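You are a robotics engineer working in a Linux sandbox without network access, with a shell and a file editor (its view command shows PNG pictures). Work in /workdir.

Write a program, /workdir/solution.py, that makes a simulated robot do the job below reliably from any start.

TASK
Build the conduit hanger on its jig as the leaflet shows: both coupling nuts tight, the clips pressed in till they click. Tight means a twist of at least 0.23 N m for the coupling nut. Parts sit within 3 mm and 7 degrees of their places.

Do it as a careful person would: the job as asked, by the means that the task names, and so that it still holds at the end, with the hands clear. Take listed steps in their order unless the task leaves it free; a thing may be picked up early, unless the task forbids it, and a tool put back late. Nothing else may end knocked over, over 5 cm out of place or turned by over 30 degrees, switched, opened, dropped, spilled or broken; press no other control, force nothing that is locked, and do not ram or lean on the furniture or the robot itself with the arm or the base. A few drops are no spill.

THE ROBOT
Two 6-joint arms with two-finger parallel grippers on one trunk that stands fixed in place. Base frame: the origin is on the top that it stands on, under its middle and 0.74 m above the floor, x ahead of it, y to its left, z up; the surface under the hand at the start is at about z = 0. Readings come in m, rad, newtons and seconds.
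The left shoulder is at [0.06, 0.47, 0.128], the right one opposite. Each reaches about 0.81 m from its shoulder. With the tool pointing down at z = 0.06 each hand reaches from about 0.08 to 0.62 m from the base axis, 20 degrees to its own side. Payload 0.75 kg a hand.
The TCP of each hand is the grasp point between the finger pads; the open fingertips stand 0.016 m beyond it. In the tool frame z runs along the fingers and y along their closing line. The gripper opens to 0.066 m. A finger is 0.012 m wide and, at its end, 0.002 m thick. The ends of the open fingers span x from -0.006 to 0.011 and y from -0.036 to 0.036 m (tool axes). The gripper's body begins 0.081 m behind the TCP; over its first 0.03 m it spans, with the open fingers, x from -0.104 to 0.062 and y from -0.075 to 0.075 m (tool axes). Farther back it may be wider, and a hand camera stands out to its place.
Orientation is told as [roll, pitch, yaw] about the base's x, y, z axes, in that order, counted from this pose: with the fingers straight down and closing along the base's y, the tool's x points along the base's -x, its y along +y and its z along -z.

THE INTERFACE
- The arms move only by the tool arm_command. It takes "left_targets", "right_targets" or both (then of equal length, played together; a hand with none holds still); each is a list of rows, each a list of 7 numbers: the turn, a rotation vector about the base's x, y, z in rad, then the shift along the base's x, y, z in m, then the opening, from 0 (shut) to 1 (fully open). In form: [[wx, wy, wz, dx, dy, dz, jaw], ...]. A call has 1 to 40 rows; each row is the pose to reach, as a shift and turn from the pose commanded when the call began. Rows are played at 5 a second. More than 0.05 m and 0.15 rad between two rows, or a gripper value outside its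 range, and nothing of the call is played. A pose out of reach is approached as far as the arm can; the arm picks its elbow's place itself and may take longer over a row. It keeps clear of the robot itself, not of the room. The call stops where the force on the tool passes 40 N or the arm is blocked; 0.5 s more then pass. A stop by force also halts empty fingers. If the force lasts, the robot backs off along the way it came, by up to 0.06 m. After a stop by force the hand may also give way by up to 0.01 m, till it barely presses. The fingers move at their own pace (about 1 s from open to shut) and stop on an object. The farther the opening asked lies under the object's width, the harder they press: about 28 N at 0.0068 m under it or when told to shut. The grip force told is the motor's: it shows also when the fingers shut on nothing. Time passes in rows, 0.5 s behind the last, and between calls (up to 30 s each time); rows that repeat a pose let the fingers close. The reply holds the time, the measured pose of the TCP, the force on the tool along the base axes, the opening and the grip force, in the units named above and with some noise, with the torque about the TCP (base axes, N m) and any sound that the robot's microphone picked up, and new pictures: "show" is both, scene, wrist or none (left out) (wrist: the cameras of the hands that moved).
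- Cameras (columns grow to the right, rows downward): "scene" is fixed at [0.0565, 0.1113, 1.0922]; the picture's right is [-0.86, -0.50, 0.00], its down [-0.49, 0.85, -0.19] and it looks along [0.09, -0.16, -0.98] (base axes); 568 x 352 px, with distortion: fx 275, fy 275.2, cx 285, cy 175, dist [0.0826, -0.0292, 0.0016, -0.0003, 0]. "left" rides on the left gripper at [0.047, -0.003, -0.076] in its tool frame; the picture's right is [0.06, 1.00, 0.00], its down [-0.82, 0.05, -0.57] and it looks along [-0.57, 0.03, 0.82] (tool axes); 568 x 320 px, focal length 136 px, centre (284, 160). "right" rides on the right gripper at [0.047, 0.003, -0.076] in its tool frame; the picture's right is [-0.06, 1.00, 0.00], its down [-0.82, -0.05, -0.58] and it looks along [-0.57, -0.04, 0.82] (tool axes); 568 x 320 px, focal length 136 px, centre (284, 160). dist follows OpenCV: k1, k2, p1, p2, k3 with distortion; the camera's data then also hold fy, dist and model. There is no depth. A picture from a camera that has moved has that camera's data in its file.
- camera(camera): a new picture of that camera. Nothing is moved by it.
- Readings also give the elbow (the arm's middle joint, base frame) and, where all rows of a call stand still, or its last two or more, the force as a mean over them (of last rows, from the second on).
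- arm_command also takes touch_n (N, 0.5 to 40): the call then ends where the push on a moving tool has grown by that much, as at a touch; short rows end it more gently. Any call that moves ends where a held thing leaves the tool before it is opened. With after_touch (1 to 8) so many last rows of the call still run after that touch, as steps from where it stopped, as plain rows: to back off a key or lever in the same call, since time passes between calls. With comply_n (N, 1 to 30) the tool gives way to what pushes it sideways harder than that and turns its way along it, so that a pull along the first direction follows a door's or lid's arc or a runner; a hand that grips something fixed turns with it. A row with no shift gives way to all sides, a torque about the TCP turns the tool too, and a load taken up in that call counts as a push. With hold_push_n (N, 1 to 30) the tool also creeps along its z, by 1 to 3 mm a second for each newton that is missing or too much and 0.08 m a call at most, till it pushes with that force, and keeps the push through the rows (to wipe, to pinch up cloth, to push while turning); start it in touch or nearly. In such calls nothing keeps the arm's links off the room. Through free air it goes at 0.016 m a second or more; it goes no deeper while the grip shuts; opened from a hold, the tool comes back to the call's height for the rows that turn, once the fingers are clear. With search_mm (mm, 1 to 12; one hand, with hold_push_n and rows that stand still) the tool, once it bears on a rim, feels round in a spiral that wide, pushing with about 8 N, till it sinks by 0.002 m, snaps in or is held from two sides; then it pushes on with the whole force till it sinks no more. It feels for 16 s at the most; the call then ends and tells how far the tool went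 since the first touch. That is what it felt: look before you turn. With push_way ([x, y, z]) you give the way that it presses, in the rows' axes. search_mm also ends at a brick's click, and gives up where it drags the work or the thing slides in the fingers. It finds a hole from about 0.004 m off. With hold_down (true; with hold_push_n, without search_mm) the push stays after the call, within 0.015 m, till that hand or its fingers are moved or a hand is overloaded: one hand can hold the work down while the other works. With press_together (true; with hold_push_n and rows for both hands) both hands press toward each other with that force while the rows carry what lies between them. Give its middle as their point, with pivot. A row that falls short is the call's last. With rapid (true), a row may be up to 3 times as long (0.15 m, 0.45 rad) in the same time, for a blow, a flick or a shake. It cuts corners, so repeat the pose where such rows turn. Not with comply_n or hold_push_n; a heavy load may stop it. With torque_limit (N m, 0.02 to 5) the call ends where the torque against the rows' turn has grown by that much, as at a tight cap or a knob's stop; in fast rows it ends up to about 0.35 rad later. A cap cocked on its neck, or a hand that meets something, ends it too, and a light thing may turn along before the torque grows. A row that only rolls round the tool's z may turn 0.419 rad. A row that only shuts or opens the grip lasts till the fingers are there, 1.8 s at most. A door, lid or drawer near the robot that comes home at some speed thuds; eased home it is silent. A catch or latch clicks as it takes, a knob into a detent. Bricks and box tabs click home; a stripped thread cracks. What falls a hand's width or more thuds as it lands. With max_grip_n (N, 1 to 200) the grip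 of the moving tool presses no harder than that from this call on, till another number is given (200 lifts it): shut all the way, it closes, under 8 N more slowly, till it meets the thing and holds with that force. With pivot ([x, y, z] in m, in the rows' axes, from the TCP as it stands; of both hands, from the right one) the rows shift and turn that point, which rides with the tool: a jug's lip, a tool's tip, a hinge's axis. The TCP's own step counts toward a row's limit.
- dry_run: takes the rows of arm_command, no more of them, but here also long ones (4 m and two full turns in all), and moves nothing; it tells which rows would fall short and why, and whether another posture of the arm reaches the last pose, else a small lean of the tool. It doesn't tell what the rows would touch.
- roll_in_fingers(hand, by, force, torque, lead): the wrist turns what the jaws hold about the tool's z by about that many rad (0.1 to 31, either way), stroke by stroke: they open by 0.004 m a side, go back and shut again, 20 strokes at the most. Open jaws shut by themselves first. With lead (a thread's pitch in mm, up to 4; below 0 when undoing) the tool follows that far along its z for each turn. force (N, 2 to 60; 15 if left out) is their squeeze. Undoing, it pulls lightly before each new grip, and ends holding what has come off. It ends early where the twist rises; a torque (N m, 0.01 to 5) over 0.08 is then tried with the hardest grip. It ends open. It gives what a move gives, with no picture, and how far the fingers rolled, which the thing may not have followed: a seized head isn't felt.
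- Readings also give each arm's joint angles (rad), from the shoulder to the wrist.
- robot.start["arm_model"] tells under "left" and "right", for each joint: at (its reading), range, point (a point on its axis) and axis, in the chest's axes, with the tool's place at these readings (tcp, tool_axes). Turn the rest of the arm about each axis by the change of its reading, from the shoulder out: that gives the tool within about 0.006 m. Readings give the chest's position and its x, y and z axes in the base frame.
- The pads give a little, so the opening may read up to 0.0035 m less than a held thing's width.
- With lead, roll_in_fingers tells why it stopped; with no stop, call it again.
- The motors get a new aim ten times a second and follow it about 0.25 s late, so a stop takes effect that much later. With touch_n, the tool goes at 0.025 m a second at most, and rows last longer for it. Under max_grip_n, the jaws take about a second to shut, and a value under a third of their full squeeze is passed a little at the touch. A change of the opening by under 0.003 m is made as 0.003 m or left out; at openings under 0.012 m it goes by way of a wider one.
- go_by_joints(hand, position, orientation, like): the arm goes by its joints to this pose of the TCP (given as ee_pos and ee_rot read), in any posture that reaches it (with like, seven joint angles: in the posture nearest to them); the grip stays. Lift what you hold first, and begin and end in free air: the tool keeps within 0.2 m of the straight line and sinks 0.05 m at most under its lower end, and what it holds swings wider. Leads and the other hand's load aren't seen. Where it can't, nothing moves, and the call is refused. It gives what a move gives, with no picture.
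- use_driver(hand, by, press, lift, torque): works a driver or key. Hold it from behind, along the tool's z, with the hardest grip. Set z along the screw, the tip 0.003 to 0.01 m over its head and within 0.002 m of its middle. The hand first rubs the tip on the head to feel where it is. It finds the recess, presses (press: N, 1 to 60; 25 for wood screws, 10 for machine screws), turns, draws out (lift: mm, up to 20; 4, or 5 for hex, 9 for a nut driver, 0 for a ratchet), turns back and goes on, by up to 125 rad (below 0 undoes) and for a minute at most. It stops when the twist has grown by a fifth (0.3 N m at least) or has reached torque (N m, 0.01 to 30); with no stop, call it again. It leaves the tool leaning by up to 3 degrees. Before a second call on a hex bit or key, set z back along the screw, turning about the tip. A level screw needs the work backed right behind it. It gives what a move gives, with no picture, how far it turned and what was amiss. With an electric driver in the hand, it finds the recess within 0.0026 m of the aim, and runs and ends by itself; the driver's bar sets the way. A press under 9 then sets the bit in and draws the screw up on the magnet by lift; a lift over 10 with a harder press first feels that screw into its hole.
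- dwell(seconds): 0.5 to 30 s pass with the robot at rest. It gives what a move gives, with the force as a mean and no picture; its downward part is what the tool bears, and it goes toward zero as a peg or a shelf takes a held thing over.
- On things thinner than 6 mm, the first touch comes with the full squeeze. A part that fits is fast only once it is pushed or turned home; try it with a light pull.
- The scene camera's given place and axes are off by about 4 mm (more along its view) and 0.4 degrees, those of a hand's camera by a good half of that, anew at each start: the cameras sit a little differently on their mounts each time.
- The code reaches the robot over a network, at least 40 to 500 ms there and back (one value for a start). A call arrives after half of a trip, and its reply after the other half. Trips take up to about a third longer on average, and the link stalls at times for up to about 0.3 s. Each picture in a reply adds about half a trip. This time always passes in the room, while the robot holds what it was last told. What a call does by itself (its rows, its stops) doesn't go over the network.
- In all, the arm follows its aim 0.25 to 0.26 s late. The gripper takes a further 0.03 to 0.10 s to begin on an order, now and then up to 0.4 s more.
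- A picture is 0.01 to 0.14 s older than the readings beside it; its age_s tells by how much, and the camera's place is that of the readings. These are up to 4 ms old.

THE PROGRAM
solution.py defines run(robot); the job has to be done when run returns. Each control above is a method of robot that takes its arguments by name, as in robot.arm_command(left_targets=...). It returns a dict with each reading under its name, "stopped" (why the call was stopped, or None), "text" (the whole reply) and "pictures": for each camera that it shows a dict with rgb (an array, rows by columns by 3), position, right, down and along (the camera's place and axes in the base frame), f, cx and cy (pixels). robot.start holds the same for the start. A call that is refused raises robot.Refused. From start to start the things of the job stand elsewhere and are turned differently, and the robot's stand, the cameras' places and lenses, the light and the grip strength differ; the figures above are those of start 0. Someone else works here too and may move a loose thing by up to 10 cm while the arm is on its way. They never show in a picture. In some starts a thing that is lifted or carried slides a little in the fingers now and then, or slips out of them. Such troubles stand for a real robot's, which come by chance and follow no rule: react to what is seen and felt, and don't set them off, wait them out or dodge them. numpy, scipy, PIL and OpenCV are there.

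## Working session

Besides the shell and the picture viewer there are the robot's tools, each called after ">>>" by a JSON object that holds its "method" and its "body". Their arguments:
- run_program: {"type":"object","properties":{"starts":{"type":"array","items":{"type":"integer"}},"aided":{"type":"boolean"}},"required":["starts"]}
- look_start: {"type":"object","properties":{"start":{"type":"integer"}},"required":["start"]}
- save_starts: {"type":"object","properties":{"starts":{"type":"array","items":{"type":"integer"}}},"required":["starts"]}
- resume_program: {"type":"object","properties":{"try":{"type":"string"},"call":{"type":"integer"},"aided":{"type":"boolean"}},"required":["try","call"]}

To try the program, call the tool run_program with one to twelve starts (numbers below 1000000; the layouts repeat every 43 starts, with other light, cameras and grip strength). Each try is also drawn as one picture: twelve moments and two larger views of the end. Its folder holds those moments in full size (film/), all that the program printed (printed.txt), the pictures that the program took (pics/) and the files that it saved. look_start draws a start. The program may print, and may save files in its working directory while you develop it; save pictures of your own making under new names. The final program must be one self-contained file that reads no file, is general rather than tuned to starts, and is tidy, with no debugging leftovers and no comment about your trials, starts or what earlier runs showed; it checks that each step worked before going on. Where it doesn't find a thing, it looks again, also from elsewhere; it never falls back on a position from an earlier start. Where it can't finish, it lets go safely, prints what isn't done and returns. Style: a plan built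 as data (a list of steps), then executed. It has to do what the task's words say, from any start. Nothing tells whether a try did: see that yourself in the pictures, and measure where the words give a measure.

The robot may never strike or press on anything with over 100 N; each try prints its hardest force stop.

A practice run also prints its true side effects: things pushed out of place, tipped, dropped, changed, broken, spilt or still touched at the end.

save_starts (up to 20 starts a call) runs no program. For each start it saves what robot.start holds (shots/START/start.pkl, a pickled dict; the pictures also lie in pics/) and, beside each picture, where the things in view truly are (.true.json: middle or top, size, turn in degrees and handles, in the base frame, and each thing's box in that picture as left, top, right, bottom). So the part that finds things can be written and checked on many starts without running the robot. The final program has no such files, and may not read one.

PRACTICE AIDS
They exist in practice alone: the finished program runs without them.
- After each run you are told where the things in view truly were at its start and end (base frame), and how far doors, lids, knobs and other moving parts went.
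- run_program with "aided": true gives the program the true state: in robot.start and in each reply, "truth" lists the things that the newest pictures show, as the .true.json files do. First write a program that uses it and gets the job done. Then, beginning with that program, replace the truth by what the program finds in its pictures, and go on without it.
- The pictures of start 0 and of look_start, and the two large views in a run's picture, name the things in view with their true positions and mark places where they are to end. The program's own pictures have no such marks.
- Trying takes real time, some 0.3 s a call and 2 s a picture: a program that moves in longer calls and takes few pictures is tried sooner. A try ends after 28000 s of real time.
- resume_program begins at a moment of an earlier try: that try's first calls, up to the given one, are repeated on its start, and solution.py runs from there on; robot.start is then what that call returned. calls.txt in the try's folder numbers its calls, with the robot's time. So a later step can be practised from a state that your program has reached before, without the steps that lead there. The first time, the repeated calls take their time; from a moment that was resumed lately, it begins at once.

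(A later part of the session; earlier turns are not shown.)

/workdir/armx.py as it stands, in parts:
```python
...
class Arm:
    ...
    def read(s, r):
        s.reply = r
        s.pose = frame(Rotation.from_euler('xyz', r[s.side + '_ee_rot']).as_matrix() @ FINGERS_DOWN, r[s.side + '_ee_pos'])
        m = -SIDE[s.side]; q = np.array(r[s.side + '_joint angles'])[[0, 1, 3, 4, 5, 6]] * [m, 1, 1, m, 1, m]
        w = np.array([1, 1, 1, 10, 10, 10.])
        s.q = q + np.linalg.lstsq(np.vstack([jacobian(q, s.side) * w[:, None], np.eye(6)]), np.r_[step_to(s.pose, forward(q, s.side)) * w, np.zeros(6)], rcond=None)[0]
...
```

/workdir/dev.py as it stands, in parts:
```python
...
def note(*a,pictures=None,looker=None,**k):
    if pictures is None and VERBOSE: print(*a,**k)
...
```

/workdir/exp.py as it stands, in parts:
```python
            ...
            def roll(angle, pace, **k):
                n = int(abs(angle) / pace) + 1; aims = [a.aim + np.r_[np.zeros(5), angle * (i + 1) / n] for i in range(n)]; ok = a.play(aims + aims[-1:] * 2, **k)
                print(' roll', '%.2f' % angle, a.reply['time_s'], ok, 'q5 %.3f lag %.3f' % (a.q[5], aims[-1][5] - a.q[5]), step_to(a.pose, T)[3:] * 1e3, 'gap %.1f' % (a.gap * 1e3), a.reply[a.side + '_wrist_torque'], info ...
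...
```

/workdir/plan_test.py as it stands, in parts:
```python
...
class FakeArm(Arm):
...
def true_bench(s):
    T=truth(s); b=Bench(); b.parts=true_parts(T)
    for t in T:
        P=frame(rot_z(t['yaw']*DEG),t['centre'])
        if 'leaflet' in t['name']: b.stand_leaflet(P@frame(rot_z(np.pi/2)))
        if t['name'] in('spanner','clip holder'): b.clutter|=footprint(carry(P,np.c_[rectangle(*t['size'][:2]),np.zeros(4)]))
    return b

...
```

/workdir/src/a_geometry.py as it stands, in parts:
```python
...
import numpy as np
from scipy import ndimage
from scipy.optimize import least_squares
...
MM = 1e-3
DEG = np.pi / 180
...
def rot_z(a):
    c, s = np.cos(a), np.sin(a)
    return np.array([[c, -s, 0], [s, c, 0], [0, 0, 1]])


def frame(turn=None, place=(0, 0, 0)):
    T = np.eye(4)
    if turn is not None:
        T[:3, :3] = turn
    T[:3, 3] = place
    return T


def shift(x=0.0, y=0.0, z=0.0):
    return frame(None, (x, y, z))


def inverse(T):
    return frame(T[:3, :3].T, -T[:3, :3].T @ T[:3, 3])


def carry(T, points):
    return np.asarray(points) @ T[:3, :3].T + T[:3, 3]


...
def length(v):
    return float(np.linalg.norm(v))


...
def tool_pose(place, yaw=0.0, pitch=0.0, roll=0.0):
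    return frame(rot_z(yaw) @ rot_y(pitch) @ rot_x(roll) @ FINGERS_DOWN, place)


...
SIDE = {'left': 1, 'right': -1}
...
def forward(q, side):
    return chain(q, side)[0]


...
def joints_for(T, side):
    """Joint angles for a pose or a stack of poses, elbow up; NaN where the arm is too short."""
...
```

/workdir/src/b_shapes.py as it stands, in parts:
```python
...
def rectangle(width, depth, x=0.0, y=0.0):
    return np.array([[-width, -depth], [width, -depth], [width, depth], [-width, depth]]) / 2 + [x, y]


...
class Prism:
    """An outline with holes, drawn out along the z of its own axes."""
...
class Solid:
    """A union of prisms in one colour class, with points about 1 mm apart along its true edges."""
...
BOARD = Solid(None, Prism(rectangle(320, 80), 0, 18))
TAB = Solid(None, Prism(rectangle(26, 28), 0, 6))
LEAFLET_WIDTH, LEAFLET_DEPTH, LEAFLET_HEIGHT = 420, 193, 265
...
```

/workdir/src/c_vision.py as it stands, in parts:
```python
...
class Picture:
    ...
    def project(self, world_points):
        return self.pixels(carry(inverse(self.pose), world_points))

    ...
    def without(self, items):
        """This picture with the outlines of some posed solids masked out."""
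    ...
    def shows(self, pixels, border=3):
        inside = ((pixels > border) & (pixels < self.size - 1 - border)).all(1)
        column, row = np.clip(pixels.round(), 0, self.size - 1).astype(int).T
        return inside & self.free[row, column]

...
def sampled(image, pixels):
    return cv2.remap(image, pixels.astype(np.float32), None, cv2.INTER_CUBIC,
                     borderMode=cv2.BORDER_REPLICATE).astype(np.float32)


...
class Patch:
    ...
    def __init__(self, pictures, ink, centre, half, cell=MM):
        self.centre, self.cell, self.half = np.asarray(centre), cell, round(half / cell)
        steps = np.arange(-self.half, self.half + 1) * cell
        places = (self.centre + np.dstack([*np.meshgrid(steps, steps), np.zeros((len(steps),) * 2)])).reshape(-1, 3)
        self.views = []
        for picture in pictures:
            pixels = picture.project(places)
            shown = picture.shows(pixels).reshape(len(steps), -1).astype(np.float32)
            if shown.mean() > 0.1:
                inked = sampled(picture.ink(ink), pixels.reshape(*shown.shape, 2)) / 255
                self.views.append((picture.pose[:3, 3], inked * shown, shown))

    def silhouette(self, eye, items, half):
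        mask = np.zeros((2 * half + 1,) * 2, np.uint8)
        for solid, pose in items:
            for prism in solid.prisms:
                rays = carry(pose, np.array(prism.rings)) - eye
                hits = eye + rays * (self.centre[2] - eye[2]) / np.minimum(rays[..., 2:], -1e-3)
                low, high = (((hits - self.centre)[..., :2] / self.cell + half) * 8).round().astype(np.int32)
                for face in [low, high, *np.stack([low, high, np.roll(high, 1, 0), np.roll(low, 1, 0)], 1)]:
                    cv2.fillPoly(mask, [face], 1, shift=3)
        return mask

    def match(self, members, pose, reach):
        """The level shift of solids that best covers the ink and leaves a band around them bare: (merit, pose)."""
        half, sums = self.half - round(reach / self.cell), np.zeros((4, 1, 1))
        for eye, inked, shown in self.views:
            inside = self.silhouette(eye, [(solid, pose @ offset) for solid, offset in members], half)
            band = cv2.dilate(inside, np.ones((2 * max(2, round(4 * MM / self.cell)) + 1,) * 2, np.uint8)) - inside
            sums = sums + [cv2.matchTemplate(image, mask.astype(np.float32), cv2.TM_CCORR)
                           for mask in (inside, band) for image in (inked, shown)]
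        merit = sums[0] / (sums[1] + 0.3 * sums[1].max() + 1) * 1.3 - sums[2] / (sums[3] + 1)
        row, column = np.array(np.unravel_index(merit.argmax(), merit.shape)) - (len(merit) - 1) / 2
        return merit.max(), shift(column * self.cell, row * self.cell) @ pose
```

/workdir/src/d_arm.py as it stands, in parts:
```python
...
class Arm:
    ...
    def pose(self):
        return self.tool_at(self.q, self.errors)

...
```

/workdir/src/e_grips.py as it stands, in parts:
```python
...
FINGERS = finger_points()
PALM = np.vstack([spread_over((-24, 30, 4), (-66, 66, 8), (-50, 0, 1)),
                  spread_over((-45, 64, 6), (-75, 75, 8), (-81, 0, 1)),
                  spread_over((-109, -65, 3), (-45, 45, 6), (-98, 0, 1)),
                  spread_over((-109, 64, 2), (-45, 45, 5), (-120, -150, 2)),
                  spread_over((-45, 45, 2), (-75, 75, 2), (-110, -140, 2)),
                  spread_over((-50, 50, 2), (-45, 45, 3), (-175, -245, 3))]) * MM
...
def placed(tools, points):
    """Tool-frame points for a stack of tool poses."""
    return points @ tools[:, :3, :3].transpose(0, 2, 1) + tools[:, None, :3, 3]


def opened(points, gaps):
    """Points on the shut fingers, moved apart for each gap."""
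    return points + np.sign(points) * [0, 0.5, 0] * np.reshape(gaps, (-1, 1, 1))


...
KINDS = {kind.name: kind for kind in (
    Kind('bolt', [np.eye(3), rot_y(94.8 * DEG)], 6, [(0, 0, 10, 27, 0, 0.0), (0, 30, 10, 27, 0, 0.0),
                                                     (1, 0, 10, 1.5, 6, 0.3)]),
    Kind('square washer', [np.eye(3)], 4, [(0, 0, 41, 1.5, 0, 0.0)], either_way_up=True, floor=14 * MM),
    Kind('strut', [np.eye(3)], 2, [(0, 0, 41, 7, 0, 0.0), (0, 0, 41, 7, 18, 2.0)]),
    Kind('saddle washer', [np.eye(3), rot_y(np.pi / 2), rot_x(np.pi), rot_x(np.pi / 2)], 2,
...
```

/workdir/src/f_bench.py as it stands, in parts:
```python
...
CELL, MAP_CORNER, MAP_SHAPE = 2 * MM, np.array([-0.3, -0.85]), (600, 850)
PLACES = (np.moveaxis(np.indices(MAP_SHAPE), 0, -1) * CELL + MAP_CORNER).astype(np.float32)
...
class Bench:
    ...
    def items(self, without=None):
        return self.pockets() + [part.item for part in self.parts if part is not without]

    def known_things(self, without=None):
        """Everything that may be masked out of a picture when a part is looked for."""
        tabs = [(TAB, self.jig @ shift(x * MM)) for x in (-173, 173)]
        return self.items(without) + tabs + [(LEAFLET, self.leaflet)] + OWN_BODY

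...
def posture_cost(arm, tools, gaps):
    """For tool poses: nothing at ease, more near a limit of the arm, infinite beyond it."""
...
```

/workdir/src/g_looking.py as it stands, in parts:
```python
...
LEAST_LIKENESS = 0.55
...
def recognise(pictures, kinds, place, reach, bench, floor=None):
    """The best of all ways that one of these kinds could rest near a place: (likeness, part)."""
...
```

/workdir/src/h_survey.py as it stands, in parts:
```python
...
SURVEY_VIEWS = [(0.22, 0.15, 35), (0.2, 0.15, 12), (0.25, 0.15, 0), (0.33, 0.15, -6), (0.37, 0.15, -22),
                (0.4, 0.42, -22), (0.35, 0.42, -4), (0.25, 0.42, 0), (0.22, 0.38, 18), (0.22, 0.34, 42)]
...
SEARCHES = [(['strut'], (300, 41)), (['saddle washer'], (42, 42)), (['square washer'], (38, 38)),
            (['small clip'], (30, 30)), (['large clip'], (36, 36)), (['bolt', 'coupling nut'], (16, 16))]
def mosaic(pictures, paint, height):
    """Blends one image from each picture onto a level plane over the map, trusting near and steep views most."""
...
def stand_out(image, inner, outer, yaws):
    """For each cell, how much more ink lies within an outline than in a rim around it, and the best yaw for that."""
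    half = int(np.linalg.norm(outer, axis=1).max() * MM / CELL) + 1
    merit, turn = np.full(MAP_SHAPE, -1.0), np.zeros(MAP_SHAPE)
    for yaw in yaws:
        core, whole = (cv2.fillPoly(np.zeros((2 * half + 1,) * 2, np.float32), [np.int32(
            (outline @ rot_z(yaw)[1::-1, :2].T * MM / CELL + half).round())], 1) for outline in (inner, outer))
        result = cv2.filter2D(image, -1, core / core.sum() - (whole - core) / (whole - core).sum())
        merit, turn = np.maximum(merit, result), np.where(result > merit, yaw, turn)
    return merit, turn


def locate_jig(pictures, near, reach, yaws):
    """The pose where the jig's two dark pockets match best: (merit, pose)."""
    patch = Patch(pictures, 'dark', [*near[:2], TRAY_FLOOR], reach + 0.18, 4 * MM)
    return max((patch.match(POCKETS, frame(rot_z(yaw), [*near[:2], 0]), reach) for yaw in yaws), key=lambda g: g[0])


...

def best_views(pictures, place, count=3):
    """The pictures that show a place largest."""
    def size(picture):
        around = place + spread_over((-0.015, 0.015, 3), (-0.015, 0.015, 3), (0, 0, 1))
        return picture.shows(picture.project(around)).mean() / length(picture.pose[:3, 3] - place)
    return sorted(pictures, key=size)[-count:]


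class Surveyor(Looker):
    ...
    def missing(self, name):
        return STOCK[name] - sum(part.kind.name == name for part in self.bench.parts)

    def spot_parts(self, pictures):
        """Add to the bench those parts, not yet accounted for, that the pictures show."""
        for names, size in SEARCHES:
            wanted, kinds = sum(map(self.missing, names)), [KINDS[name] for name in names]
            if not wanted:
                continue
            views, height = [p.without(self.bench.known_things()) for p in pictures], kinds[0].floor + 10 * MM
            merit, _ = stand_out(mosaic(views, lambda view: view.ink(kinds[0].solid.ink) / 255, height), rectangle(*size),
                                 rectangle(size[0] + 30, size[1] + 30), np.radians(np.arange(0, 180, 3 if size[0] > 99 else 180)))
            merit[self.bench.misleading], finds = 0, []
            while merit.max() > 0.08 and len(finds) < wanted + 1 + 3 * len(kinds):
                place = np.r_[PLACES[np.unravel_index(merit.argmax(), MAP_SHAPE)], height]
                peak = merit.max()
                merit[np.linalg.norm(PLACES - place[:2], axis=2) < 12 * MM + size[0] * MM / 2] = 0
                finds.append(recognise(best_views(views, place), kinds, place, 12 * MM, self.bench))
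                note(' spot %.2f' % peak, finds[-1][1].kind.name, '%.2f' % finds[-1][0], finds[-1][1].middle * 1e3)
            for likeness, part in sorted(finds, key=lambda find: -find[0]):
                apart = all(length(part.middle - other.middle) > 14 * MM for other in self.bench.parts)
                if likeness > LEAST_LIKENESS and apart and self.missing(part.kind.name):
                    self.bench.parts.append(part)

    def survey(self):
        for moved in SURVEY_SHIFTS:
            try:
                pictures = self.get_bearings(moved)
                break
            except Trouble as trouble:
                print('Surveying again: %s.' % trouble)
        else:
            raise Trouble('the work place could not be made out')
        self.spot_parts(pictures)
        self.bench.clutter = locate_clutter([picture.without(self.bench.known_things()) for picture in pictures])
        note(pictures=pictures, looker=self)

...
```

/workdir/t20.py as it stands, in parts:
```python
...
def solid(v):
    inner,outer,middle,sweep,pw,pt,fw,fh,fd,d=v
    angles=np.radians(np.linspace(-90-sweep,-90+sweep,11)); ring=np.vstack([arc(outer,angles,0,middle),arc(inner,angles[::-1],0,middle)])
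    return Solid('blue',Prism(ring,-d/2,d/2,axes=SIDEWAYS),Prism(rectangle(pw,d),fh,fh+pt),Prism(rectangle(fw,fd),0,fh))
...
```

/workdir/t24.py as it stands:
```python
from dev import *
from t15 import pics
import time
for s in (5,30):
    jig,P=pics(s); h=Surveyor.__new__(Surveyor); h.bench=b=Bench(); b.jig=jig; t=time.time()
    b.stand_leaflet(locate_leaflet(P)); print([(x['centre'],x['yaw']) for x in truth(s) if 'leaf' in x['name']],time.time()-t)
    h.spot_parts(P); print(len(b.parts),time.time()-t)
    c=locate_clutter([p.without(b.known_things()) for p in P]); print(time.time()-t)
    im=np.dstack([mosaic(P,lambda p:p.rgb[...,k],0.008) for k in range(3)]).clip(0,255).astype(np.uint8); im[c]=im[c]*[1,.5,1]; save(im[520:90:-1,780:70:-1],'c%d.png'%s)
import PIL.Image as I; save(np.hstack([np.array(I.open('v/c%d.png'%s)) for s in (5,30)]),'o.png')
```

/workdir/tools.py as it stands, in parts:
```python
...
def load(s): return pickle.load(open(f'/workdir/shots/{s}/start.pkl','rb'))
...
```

```bash
cd /workdir; cat > ed.py <<'E'
def sub(f,a,b,n=1):
    f='/workdir/'+f; s=open(f).read(); assert s.count(a)>=1,(f,a); open(f,'w').write(s.replace(a,b) if n==0 else s.replace(a,b,n))
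def between(f,a,b,new):
    f='/workdir/'+f; s=open(f).read(); i=s.index(a); j=s.index(b,i) if b else len(s); open(f,'w').write(s[:i]+new+s[j:])
E
python - <<'E'
from ed import *
sub('src/a_geometry.py','from scipy import ndimage','from scipy import fft, ndimage')
between('src/c_vision.py','        self.views = []\n','    def silhouette','''        self.views, self.shape = [], (fft.next_fast_len(len(steps), True),) * 2
        for picture in pictures:
            pixels = picture.project(places)
            shown = picture.shows(pixels).reshape(len(steps), -1).astype(np.float32)
            if shown.mean() > 0.1:
                inked = sampled(picture.ink(ink), pixels.reshape(*shown.shape, 2)) / 255
                self.views.append((picture.pose[:3, 3], fft.rfft2(np.array([inked * shown, shown]), self.shape)))

''')
between('src/c_vision.py','        half, sums = self.half',None,'''        steps = round(reach / self.cell)
        spectra = np.zeros((2, 2, self.shape[0], self.shape[1] // 2 + 1), np.complex64)
        for eye, images in self.views:
            inside = self.silhouette(eye, [(solid, pose @ offset) for solid, offset in members], self.half - steps)
            band = cv2.dilate(inside, np.ones((2 * max(2, round(4 * MM / self.cell)) + 1,) * 2, np.uint8)) - inside
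            spectra += fft.rfft2(np.float32([inside, band]), self.shape).conj()[:, None] * images
        (ink, area), (band_ink, band_area) = fft.irfft2(spectra, self.shape)[..., :2 * steps + 1, :2 * steps + 1]
        merit = 1.3 * ink / (area + 0.3 * area.max() + 1) - band_ink / (band_area + 1)
        row, column = np.array(np.unravel_index(merit.argmax(), merit.shape)) - steps
        return merit.max(), shift(column * self.cell, row * self.cell) @ pose
''')
between('src/h_survey.py','    merit, turn = np.full(MAP_SHAPE','def locate_jig','''    merit, turn, spectrum = np.full(MAP_SHAPE, -1.0), np.zeros(MAP_SHAPE), fft.rfft2(np.float32(image))
    for yaw in yaws:
        core, whole = (cv2.fillPoly(np.zeros((2 * half + 1,) * 2, np.float32), [np.int32(
            (outline @ rot_z(yaw)[1::-1, :2].T * MM / CELL + half).round())], 1) for outline in (inner, outer))
        kernel = fft.rfft2(core / core.sum() - (whole - core) / (whole - core).sum(), MAP_SHAPE)
        result = np.roll(fft.irfft2(spectrum * kernel.conj(), MAP_SHAPE), (half, half), (0, 1))
        merit, turn = np.maximum(merit, result), np.where(result > merit, yaw, turn)
    return merit, turn


''')
between('src/h_survey.py','    def spot_parts(','    def survey(','''    def spot_parts(self, pictures):
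        """Add to the bench those parts, not yet accounted for, that the pictures show."""
        for names, size in SEARCHES:
            wanted, kinds = sum(map(self.missing, names)), [KINDS[name] for name in names]
            if not wanted:
                continue
            views = [picture.without(self.bench.known_things()) for picture in pictures]
            finds = []
            for place, doubt in inked_places(views, kinds[0], size, self.bench.misleading, wanted + 3 * len(kinds) - 1):
                likeness, part = recognise(best_views(views, place), kinds, place, 12 * MM, self.bench)
                finds.append((likeness - doubt, part))
                note(' spot', part.kind.name, '%.2f %.2f' % (likeness, doubt), part.middle * 1e3)
            for likeness, part in sorted(finds, key=lambda find: -find[0]):
                apart = all(length(part.middle - other.middle) > 14 * MM for other in self.bench.parts)
                if likeness > LEAST_LIKENESS and apart and self.missing(part.kind.name):
                    self.bench.parts.append(part)

''')
sub('src/h_survey.py','def best_views(','''def inked_places(pictures, kind, size, barred, count):
    """The places where a blot of this kind's ink and about this size stands out most, each with a doubt."""
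    height = kind.floor + 10 * MM
    ink = mosaic(pictures, lambda picture: picture.ink(kind.solid.ink) / 255, height)
    merit, _ = stand_out(ink, rectangle(*size), rectangle(size[0] + 30, size[1] + 30),
                         np.radians(np.arange(0, 180, 180 if size[0] == size[1] else 3)))
    merit[barred | (abs(PLACES - [0.32, 0]) > [0.42, 0.66]).any(2)] = 0
    for _ in range(count):
        peak = np.unravel_index(merit.argmax(), MAP_SHAPE)
        if merit[peak] < 0.1:
            return
        blots = ndimage.label(ink > 0.5 * merit[peak])[0]
        blot = (blots == blots[peak]) & (blots > 0)
        overlong = blot.any() and length(np.ptp(PLACES[blot], axis=0)) > (1.4 * size[0] + 60) * MM
        merit[np.linalg.norm(PLACES - PLACES[peak], axis=2) < (12 + 0.7 * size[0]) * MM] = 0
        merit[blot] /= 2
        yield np.r_[PLACES[peak], height], 0.3 * overlong


def best_views(''')
sub('src/b_shapes.py','TAB = Solid(None, Prism(rectangle(26, 28), 0, 6))','TAB, LABEL = Solid(None, Prism(rectangle(26, 28), 0, 6)), Solid(None, Prism(rectangle(136, 17), 17, 18))')
sub('src/f_bench.py','''        return self.items(without) + tabs +''','''        labels = [(LABEL, self.jig @ shift(y=y * MM)) for y in (-29, 29)]
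        return self.items(without) + tabs + labels +''')
E
python t24.py
```

```text
leaflet 0.38 [546. -54.] 6.0
[([0.541, -0.06, 0.133], -85.0)] 2.270540237426758
 spot strut 1.26 0.00 [272.86 -61.6   10.2 ]
 spot strut 0.28 0.00 [ 25.55 673.45  12.1 ]
 spot strut 0.39 0.30 [751.4  429.05  11.22]
 spot saddle washer 1.09 0.00 [350.82 232.96   7.71]
 spot saddle washer 1.21 0.00 [363.98 -61.22   6.9 ]
 spot square washer 1.15 0.00 [271.04 167.52  17.5 ]
 spot square washer 1.09 0.00 [265.32 239.89  17.57]
 spot small clip 0.92 0.00 [ 293.65 -524.2    11.03]
 spot small clip 0.89 0.00 [ 230.42 -398.91   11.15]
 spot large clip 0.97 0.00 [ 360.3  -196.78   10.89]
 spot large clip 0.79 0.00 [  20.45 -306.29    9.7 ]
 spot bolt 1.14 0.00 [105.43  86.41  23.6 ]
 spot coupling nut 0.97 0.00 [ 38.75 -77.94   8.23]
 spot bolt 0.94 0.00 [354.03 115.44  23.98]
 spot coupling nut 0.91 0.00 [  19.95 -140.46    8.66]
 spot coupling nut 0.63 0.30 [ 375.36 -400.27    8.03]
 spot coupling nut 0.52 0.30 [140.17 658.85   8.6 ]
 spot coupling nut 0.18 0.00 [ -8.2  148.41   8.72]
 spot bolt 0.24 0.30 [ -78.51 -475.9    23.94]
 spot coupling nut 0.30 0.30 [-69.17 470.02   8.62]
13 15.766028642654419
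16.320308923721313
leaflet 0.41 [606. 134.] 4.5
[] 1.440068006515503
 spot strut 0.96 0.00 [414.29  64.78   9.72]
 spot strut 0.57 0.30 [-74.85 261.62  11.46]
 spot strut 0.39 0.00 [ 108.65 -670.34    8.56]
 spot saddle washer 1.14 0.00 [226.41 385.73   7.76]
 spot saddle washer 1.07 0.00 [114.43 185.8    8.78]
 spot square washer 1.18 0.00 [353.8  342.77  17.43]
 spot square washer 1.15 0.00 [367.68 273.56  17.86]
 spot small clip 0.95 0.00 [ 263.1  -163.24   17.08]
 spot small clip 1.01 0.00 [ 186.92 -302.35    9.9 ]
 spot large clip 0.82 0.00 [ 457.07 -200.07   13.47]
 spot large clip 0.98 0.00 [185.48 -96.75  10.65]
 spot bolt 1.23 0.00 [120.05   3.13  23.62]
 spot coupling nut 0.99 0.00 [ 171.69 -219.78    8.36]
 spot bolt 1.00 0.00 [272.49 451.14  23.68]
 spot coupling nut 1.02 0.00 [ 358.3  -412.44    7.94]
 spot coupling nut 0.84 0.30 [ 240.58 -657.78   14.46]
 spot bolt 0.34 0.30 [ 175.48 -651.05    6.85]
 spot coupling nut 0.51 0.30 [-60.19 398.21   8.34]
 spot coupling nut 0.63 0.30 [ 527.82 -312.05    8.74]
 spot bolt 0.43 0.00 [384.96 184.58  24.28]
13 13.552626371383667
14.11760425567627
```

View /workdir/v/o.png

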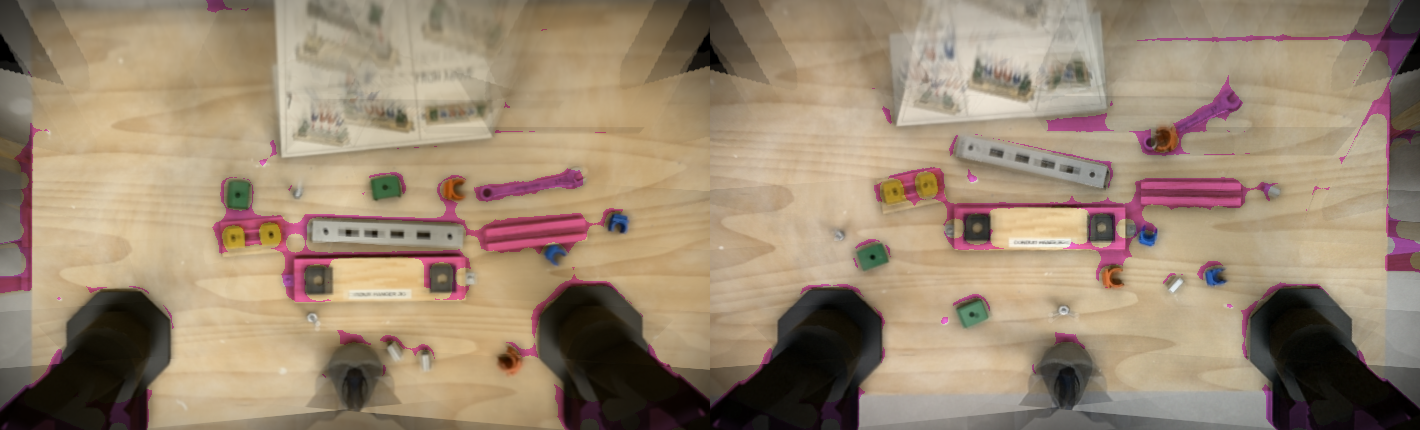

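```bash
cd /workdir; cat > t26.py <<'E'
from plan_test import *
J=pickle.load(open('jigs.pkl','rb')); arms=[FakeArm(x) for x in SIDE]
for a in arms: a.shunned=[]
rows=[]
for s in range(43):
    jig=frame(rot_z(J[s][2]*DEG),[*J[s][:2],0]); o=[]
    for x in (-.125,.125):
        P=carry(jig,[x,0,.095]); T=np.array([tool_pose(P,y) for y in np.arange(36)*np.pi/18])
        c=[(np.isfinite(posture_cost(a,T,.03)).sum(),abs(joints_for(T[0],a.side)[0])) for a in arms]; k=int(c[1][0]>c[0][0] or c[1][0]==c[0][0] and c[1][1]<c[0][1]); o.append((P[:2].round(3),'LR'[k],*c[k]))
    if min(x[2] for x in o)<33 or max(x[3] for x in o)>1.25: print(s,o)
    b=true_bench(s)
    if b.leaflet is not None:
        m=[]
        for a in arms:
            qs=[joints_for(tool_pose([x,y*SIDE[a.side],.19],0,p*DEG),a.side) for x,y,p in SURVEY_VIEWS]
            T=np.array([forward(q,a.side) for u,v in zip(qs,qs[1:]) for q in np.linspace(u,v,8)]); pts=carry(inverse(b.leaflet),placed(T,np.vstack([opened(FINGERS,.066)[0],PALM])).reshape(-1,3))
            d=np.maximum((abs(pts[:,0])-.0965*(1-pts[:,2]/.265))*.94,np.maximum(abs(pts[:,1])-.21,pts[:,2]-.265)); m.append(d.min())
        rows.append((min(m),s))
print(sorted(rows)[:6],len(rows))
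E
python t26.py
```

```text
5 [(array([0.18, 0.08]), 'L', np.int64(34), np.float64(1.279106105617256)), (array([ 0.18, -0.17]), 'R', np.int64(33), np.float64(1.1926141755961268))]
12 [(array([0.21, 0.08]), 'R', np.int64(34), np.float64(1.2963641853690853)), (array([ 0.21, -0.17]), 'R', np.int64(34), np.float64(1.0924438954162394))]
18 [(array([0.17, 0.17]), 'L', np.int64(33), np.float64(1.2363138453164242)), (array([ 0.17, -0.09]), 'R', np.int64(34), np.float64(1.3021282928871694))]
23 [(array([0.22, 0.07]), 'R', np.int64(34), np.float64(1.2767692843785254)), (array([ 0.22, -0.18]), 'R', np.int64(33), np.float64(1.0539203562081894))]
33 [(array([0.18, 0.17]), 'L', np.int64(33), np.float64(1.197182431000284)), (array([ 0.18, -0.08]), 'R', np.int64(34), np.float64(1.2762763939237454))]
[(np.float64(0.017650157326468546), 33), (np.float64(0.03540280729205079), 9), (np.float64(0.036106905681921236), 18), (np.float64(0.03699355629811027), 5), (np.float64(0.04048677245097155), 36), (np.float64(0.04277081421975413), 23)] 20
```

```bash
cd /workdir; ls; wc -l src/*
```

```text
arm0.py
armx.py
ba.py
ba0.pkl
bd.pkl
bd2.pkl
body.pkl
cal0.pkl
cal10.pkl
cal3.pkl
cal8.pkl
clip_pics.pkl
dev.py
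e1.py
ed.py
exp.py
exp0.py
exp_main.py
jigs.pkl
kin.py
mk.sh
note.py
o1.txt
o2.txt
pics
plan_test.py
rec.py
rp.py
runs
shots
solution.py
src
start0
t1.py
t10.py
t11.py
t12.py
t13.py
t14.py
t15.py
t16.py
t17.py
t18.py
t19.py
t2.py
t20.py
t21.py
t22.py
t23.py
t24.py
t25.py
t26.py
t3.py
t4.py
t5.py
t6.py
t7.py
t8.py
t9.py
tools.py
v
vis0.py
  145 src/a_geometry.py
  130 src/b_shapes.py
  275 src/c_vision.py
  187 src/d_arm.py
  116 src/e_grips.py
  251 src/f_bench.py
  107 src/g_looking.py
  219 src/h_survey.py
   80 src/i_handling.py
 1510 total
```

```bash
cd /workdir; cat src/a_geometry.py src/b_shapes.py
```

```text
"""Builds the conduit hanger on its jig with two arms, guided by the hand cameras."""
import copy
import itertools

import cv2
import numpy as np
from scipy import fft, ndimage
from scipy.optimize import least_squares
from scipy.spatial import cKDTree
from scipy.spatial.transform import Rotation

MM = 1e-3
DEG = np.pi / 180
UP = np.array([0.0, 0.0, 1.0])


class Trouble(Exception):
    """A step did not work out; the caller may look again and retry."""


# ---------------------------------------------------------------- rigid motions

def rot_x(a):
    c, s = np.cos(a), np.sin(a)
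    return np.array([[1, 0, 0], [0, c, -s], [0, s, c]])


def rot_y(a):
    c, s = np.cos(a), np.sin(a)
    return np.array([[c, 0, s], [0, 1, 0], [-s, 0, c]])


def rot_z(a):
    c, s = np.cos(a), np.sin(a)
    return np.array([[c, -s, 0], [s, c, 0], [0, 0, 1]])


def frame(turn=None, place=(0, 0, 0)):
    T = np.eye(4)
    if turn is not None:
        T[:3, :3] = turn
    T[:3, 3] = place
    return T


def shift(x=0.0, y=0.0, z=0.0):
    return frame(None, (x, y, z))


def inverse(T):
    return frame(T[:3, :3].T, -T[:3, :3].T @ T[:3, 3])


def carry(T, points):
    return np.asarray(points) @ T[:3, :3].T + T[:3, 3]


def nudged(T, step):
    """T turned about its own origin by step[:3] and shifted by step[3:], both in the outer axes."""
    return frame(Rotation.from_rotvec(step[:3]).as_matrix() @ T[:3, :3], T[:3, 3] + step[3:])


def step_to(A, B):
    """The step that nudges B onto A."""
    return np.r_[Rotation.from_matrix(A[:3, :3] @ B[:3, :3].T).as_rotvec(), A[:3, 3] - B[:3, 3]]


def wrapped(angle, period=2 * np.pi):
    return (angle + period / 2) % period - period / 2


def length(v):
    return float(np.linalg.norm(v))


FINGERS_DOWN = np.diag([-1.0, 1.0, -1.0])


def tool_pose(place, yaw=0.0, pitch=0.0, roll=0.0):
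    return frame(rot_z(yaw) @ rot_y(pitch) @ rot_x(roll) @ FINGERS_DOWN, place)


# ---------------------------------------------------------------- kinematics

SIDE = {'left': 1, 'right': -1}
UPPER_ARM, FOREARM, HAND = np.array([0.0596, 0.0, 0.3]), 0.3, 0.1998


def shoulder(side):
    return np.array([0.06, 0.47 * SIDE[side], 0.128])


def chain(q, side):
    """The tool's pose, and a point on and the direction of each joint's axis."""
    base = rot_z(q[0])
    upper = base @ rot_y(q[1])
    fore = upper @ rot_y(q[2])
    rolled = fore @ rot_z(q[3])
    bent = rolled @ rot_y(q[4])
    start = shoulder(side)
    elbow = start + upper @ UPPER_ARM
    wrist = elbow + fore[:, 2] * FOREARM
    points = np.array([start, start, elbow, wrist, wrist, wrist])
    axes = np.array([UP, base[:, 1], base[:, 1], fore[:, 2], rolled[:, 1], bent[:, 2]])
    return frame(bent @ rot_z(q[5]), wrist + bent[:, 2] * HAND), points, axes


def forward(q, side):
    return chain(q, side)[0]


def jacobian(q, side, point=None):
    T, points, axes = chain(q, side)
    return np.vstack([axes.T, np.cross(axes, (T[:3, 3] if point is None else point) - points).T])


def joints_for(T, side):
    """Joint angles for a pose or a stack of poses, elbow up; NaN where the arm is too short."""
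    turn = T[..., :3, :3]
    wrist = T[..., :3, 3] - turn[..., 2] * HAND - shoulder(side)
    out, span = np.hypot(wrist[..., 0], wrist[..., 1]), length(UPPER_ARM)
    crook = np.arctan2(UPPER_ARM[0], UPPER_ARM[2])
    with np.errstate(invalid='ignore'):
        bend = np.arccos((out ** 2 + wrist[..., 2] ** 2 - span ** 2 - FOREARM ** 2) / (2 * span * FOREARM))
    q0 = np.arctan2(wrist[..., 1], wrist[..., 0])
    q1 = np.arctan2(out, wrist[..., 2]) - np.arctan2(FOREARM * np.sin(bend), span + FOREARM * np.cos(bend)) - crook
    q2 = bend + crook
    c, s, ce, se = (v[..., None] for v in (np.cos(q0), np.sin(q0), np.cos(q1 + q2), np.sin(q1 + q2)))
    ahead = c * turn[..., 0, :] + s * turn[..., 1, :]
    x, y = ce * ahead - se * turn[..., 2, :], c * turn[..., 1, :] - s * turn[..., 0, :]
    z = se * ahead + ce * turn[..., 2, :]
    return np.stack([q0, q1, q2, np.arctan2(y[..., 2], x[..., 2]), np.arccos(np.clip(z[..., 2], -1, 1)),
                     np.arctan2(z[..., 1], -z[..., 0])], -1)


def gravity_torques(q, side):
    """Roughly what the arm's own weight asks of each joint, in N m."""
    T, points, axes = chain(q, side)
    masses = [(1, 1.0, (points[0] + points[2]) / 2), (2, 1.0, (points[2] + points[3]) / 2),
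              (5, 0.9, points[3] + 0.07 * T[:3, 2] - 0.015 * T[:3, 0])]
    torques = np.zeros(6)
    for last, mass, centre in masses:
        arm = centre - points
        torques[:last + 1] += (9.8 * mass * (arm[:, 0] * axes[:, 1] - arm[:, 1] * axes[:, 0]))[:last + 1]
    return torques


# ---------------------------------------------------------------- shapes (outlines in mm)

def rectangle(width, depth, x=0.0, y=0.0):
    return np.array([[-width, -depth], [width, -depth], [width, depth], [-width, depth]]) / 2 + [x, y]


def arc(radius, angles, x=0.0, y=0.0):
    return np.c_[radius * np.cos(angles) + x, radius * np.sin(angles) + y]


def circle(diameter, x=0.0):
    return arc(diameter / 2, np.arange(16) * np.pi / 8, x)


def hexagon(across_flats):
    return arc(across_flats / np.sqrt(3), (np.arange(6) + 0.5) * np.pi / 3)


SIDEWAYS = frame(rot_x(np.pi / 2))


class Prism:
    """An outline with holes, drawn out along the z of its own axes."""

    def __init__(self, outline, low, high, holes=(), axes=np.eye(4)):
        loops = [np.asarray(outline) * MM] + [np.asarray(hole)[::-1] * MM for hole in holes]
        self.corners = np.vstack(loops)
        self.sides = np.vstack([np.roll(loop, -1, 0) - loop for loop in loops])
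        self.sides_before = np.vstack([loop - np.roll(loop, 1, 0) for loop in loops])
        self.low, self.high, self.axes, self.back = low * MM, high * MM, axes, inverse(axes)
        self.rings = [carry(axes, np.c_[loops[0], np.full(len(loops[0]), z)]) for z in (self.low, self.high)]

    def edges(self):
        """Each edge as its start, its run and the normals of its two faces."""
        for corner, side, before in zip(self.corners, self.sides, self.sides_before):
            out, out_before = (np.r_[s[1], -s[0], 0] / length(s) for s in (side, before))
            for start, *ways in ((np.r_[corner, self.high], np.r_[side, 0], UP, out),
                                 (np.r_[corner, self.low], np.r_[side, 0], -UP, out),
                                 (np.r_[corner, self.low], UP * (self.high - self.low), out_before, out)):
                yield carry(self.axes, start), *(self.axes[:3, :3] @ way for way in ways)

    def contains(self, points):
        p = carry(self.back, points)
        with np.errstate(all='ignore'):
            share = (p[:, 1:2] - self.corners[:, 1]) / self.sides[:, 1]
            crossed = (share >= 0) & (share < 1) & (self.corners[:, 0] + share * self.sides[:, 0] > p[:, :1])
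        return (crossed.sum(1) % 2 == 1) & (p[:, 2] > self.low) & (p[:, 2] < self.high)

    def hit(self, origin, rays):
        """How many ray lengths lie between the origin and the prism; infinite for a miss."""
        o, d = carry(self.back, origin), rays @ self.back[:3, :3].T
        e, w = self.sides, self.corners - o[:2]
        with np.errstate(all='ignore'):
            det = d[:, :1] * e[:, 1] - d[:, 1:2] * e[:, 0]
            t = (w[:, 0] * e[:, 1] - w[:, 1] * e[:, 0]) / det
            share = (w[:, 0] * d[:, 1:2] - w[:, 1] * d[:, :1]) / det
            crossed, z = (share >= 0) & (share < 1), o[2] + t * d[:, 2:]
            first = np.where(crossed & (t > 0) & (z >= self.low) & (z <= self.high), t, np.inf).min(1)
            for level in (self.low, self.high):
                cap = (level - o[2]) / d[:, 2]
                inside = (crossed & (t > cap[:, None])).sum(1) % 2 == 1
                first = np.where(inside & (cap > 0) & (cap < first), cap, first)
        return first


class Solid:
    """A union of prisms in one colour class, with points about 1 mm apart along its true edges."""

    def __init__(self, ink, *prisms):
        self.ink, self.prisms = ink, prisms
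        rows = []
        for start, run, n1, n2 in itertools.chain(*(prism.edges() for prism in prisms)):
            count = max(1, round(length(run) / MM))
            rows += [(start + run * (k + 0.5) / count, run / count, n1, n2) for k in range(count)]
        points, runs, n1, n2 = np.array(rows).transpose(1, 0, 2)
        across = np.cross(runs, n1) / np.linalg.norm(runs, axis=1, keepdims=True)
        filled = sum(self.contains(points + 0.1 * MM * (np.cos(a) * n1 + np.sin(a) * across)) * 1
                     for a in (np.arange(8) + 0.5) * np.pi / 4)
        blunt = (n1 * n2).sum(1) > 0.8
        real = np.where(blunt, filled < 6, (filled != 4) & (filled != 8))
        self.points, self.runs, self.n1, self.n2 = points[real], runs[real], n1[real], n2[real]
        self.sharp, self.rank = ~blunt[real], np.arange(real.sum()) * 0.6180340 % 1
        self.corners = np.vstack([ring for prism in prisms for ring in prism.rings])
        self.centre = (self.corners.min(0) + self.corners.max(0)) / 2
        self.radius = np.linalg.norm(self.corners - self.centre, axis=1).max()

    def contains(self, points):
        return np.any([prism.contains(points) for prism in self.prisms], 0)

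    def hit(self, origin, rays):
        to_centre = self.centre - origin
        along = rays @ to_centre / np.linalg.norm(rays, axis=1)
        near = np.nonzero(to_centre @ to_centre - along ** 2 < self.radius ** 2)[0]
        first = np.full(len(rays), np.inf)
        if len(near):
            first[near] = np.min([prism.hit(origin, rays[near]) for prism in self.prisms], 0)
        return first


def clip_solid(ink, radius):
    angles, middle = np.radians(np.linspace(-217, 37, 11)), radius + 10.7
    ring = np.vstack([arc(radius + 0.1, angles, 0, middle), arc(radius - 3.9, angles[::-1], 0, middle)])
    return Solid(ink, Prism(ring, -11, 11, axes=SIDEWAYS), Prism(rectangle(30.5, 22), 8, 13.3),
                 Prism(rectangle(25.7, 11), 0, 8))


BOARD_TOP, TRAY_FLOOR, TRAY_RIM, HALF_SPAN = 18 * MM, 24.4 * MM, 27.9 * MM, 125 * MM
POCKET = Solid('dark', Prism(rectangle(51, 51), 18, 27.9, [rectangle(45, 45)]),
               Prism(rectangle(45, 45), 18, 24.4, [hexagon(18)]))
BOARD = Solid(None, Prism(rectangle(320, 80), 0, 18))
TAB, LABEL = Solid(None, Prism(rectangle(26, 28), 0, 6)), Solid(None, Prism(rectangle(136, 17), 17, 18))
LEAFLET_WIDTH, LEAFLET_DEPTH, LEAFLET_HEIGHT = 420, 193, 265
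LEAFLET = Solid(None, Prism([[-LEAFLET_DEPTH / 2, 0], [LEAFLET_DEPTH / 2, 0], [0, LEAFLET_HEIGHT]],
                            -LEAFLET_WIDTH / 2, LEAFLET_WIDTH / 2, axes=SIDEWAYS))
OWN_BODY = [(Solid(None, Prism(circle(96), 0, 60)), np.eye(4)),
            *[(Solid(None, Prism(circle(206), 0, 20)), shift(*shoulder(side)[:2])) for side in SIDE]]
SOLIDS = {
    'bolt': Solid('metal', Prism(hexagon(17), 0, 6.4), Prism(circle(10), 6.4, 48)),
    'square washer': Solid('yellow', Prism(rectangle(41, 41), 0, 6, [circle(11.4)])),
    'strut': Solid('metal', Prism(rectangle(300, 41), 19, 21, [circle(11.5, x) for x in (-125, 125)]
                                  + [rectangle(26.9, 13.7, x) for x in (-75, -25, 25, 75)]),
                   *[Prism(rectangle(300, 2, 0, y), 0, 19) for y in (-19.5, 19.5)]),
    'saddle washer': Solid('green', Prism(rectangle(40, 52), 10.6, 16, [circle(11.4)]),
                           *[Prism(rectangle(40, 4.5, 0, y), 0, 10.6) for y in (-23.75, 23.75)]),
    'coupling nut': Solid('metal', Prism(hexagon(17), 0, 30, [circle(10)])),
    'small clip': clip_solid('blue', 15.5),
    'large clip': clip_solid('orange', 19),
}
```

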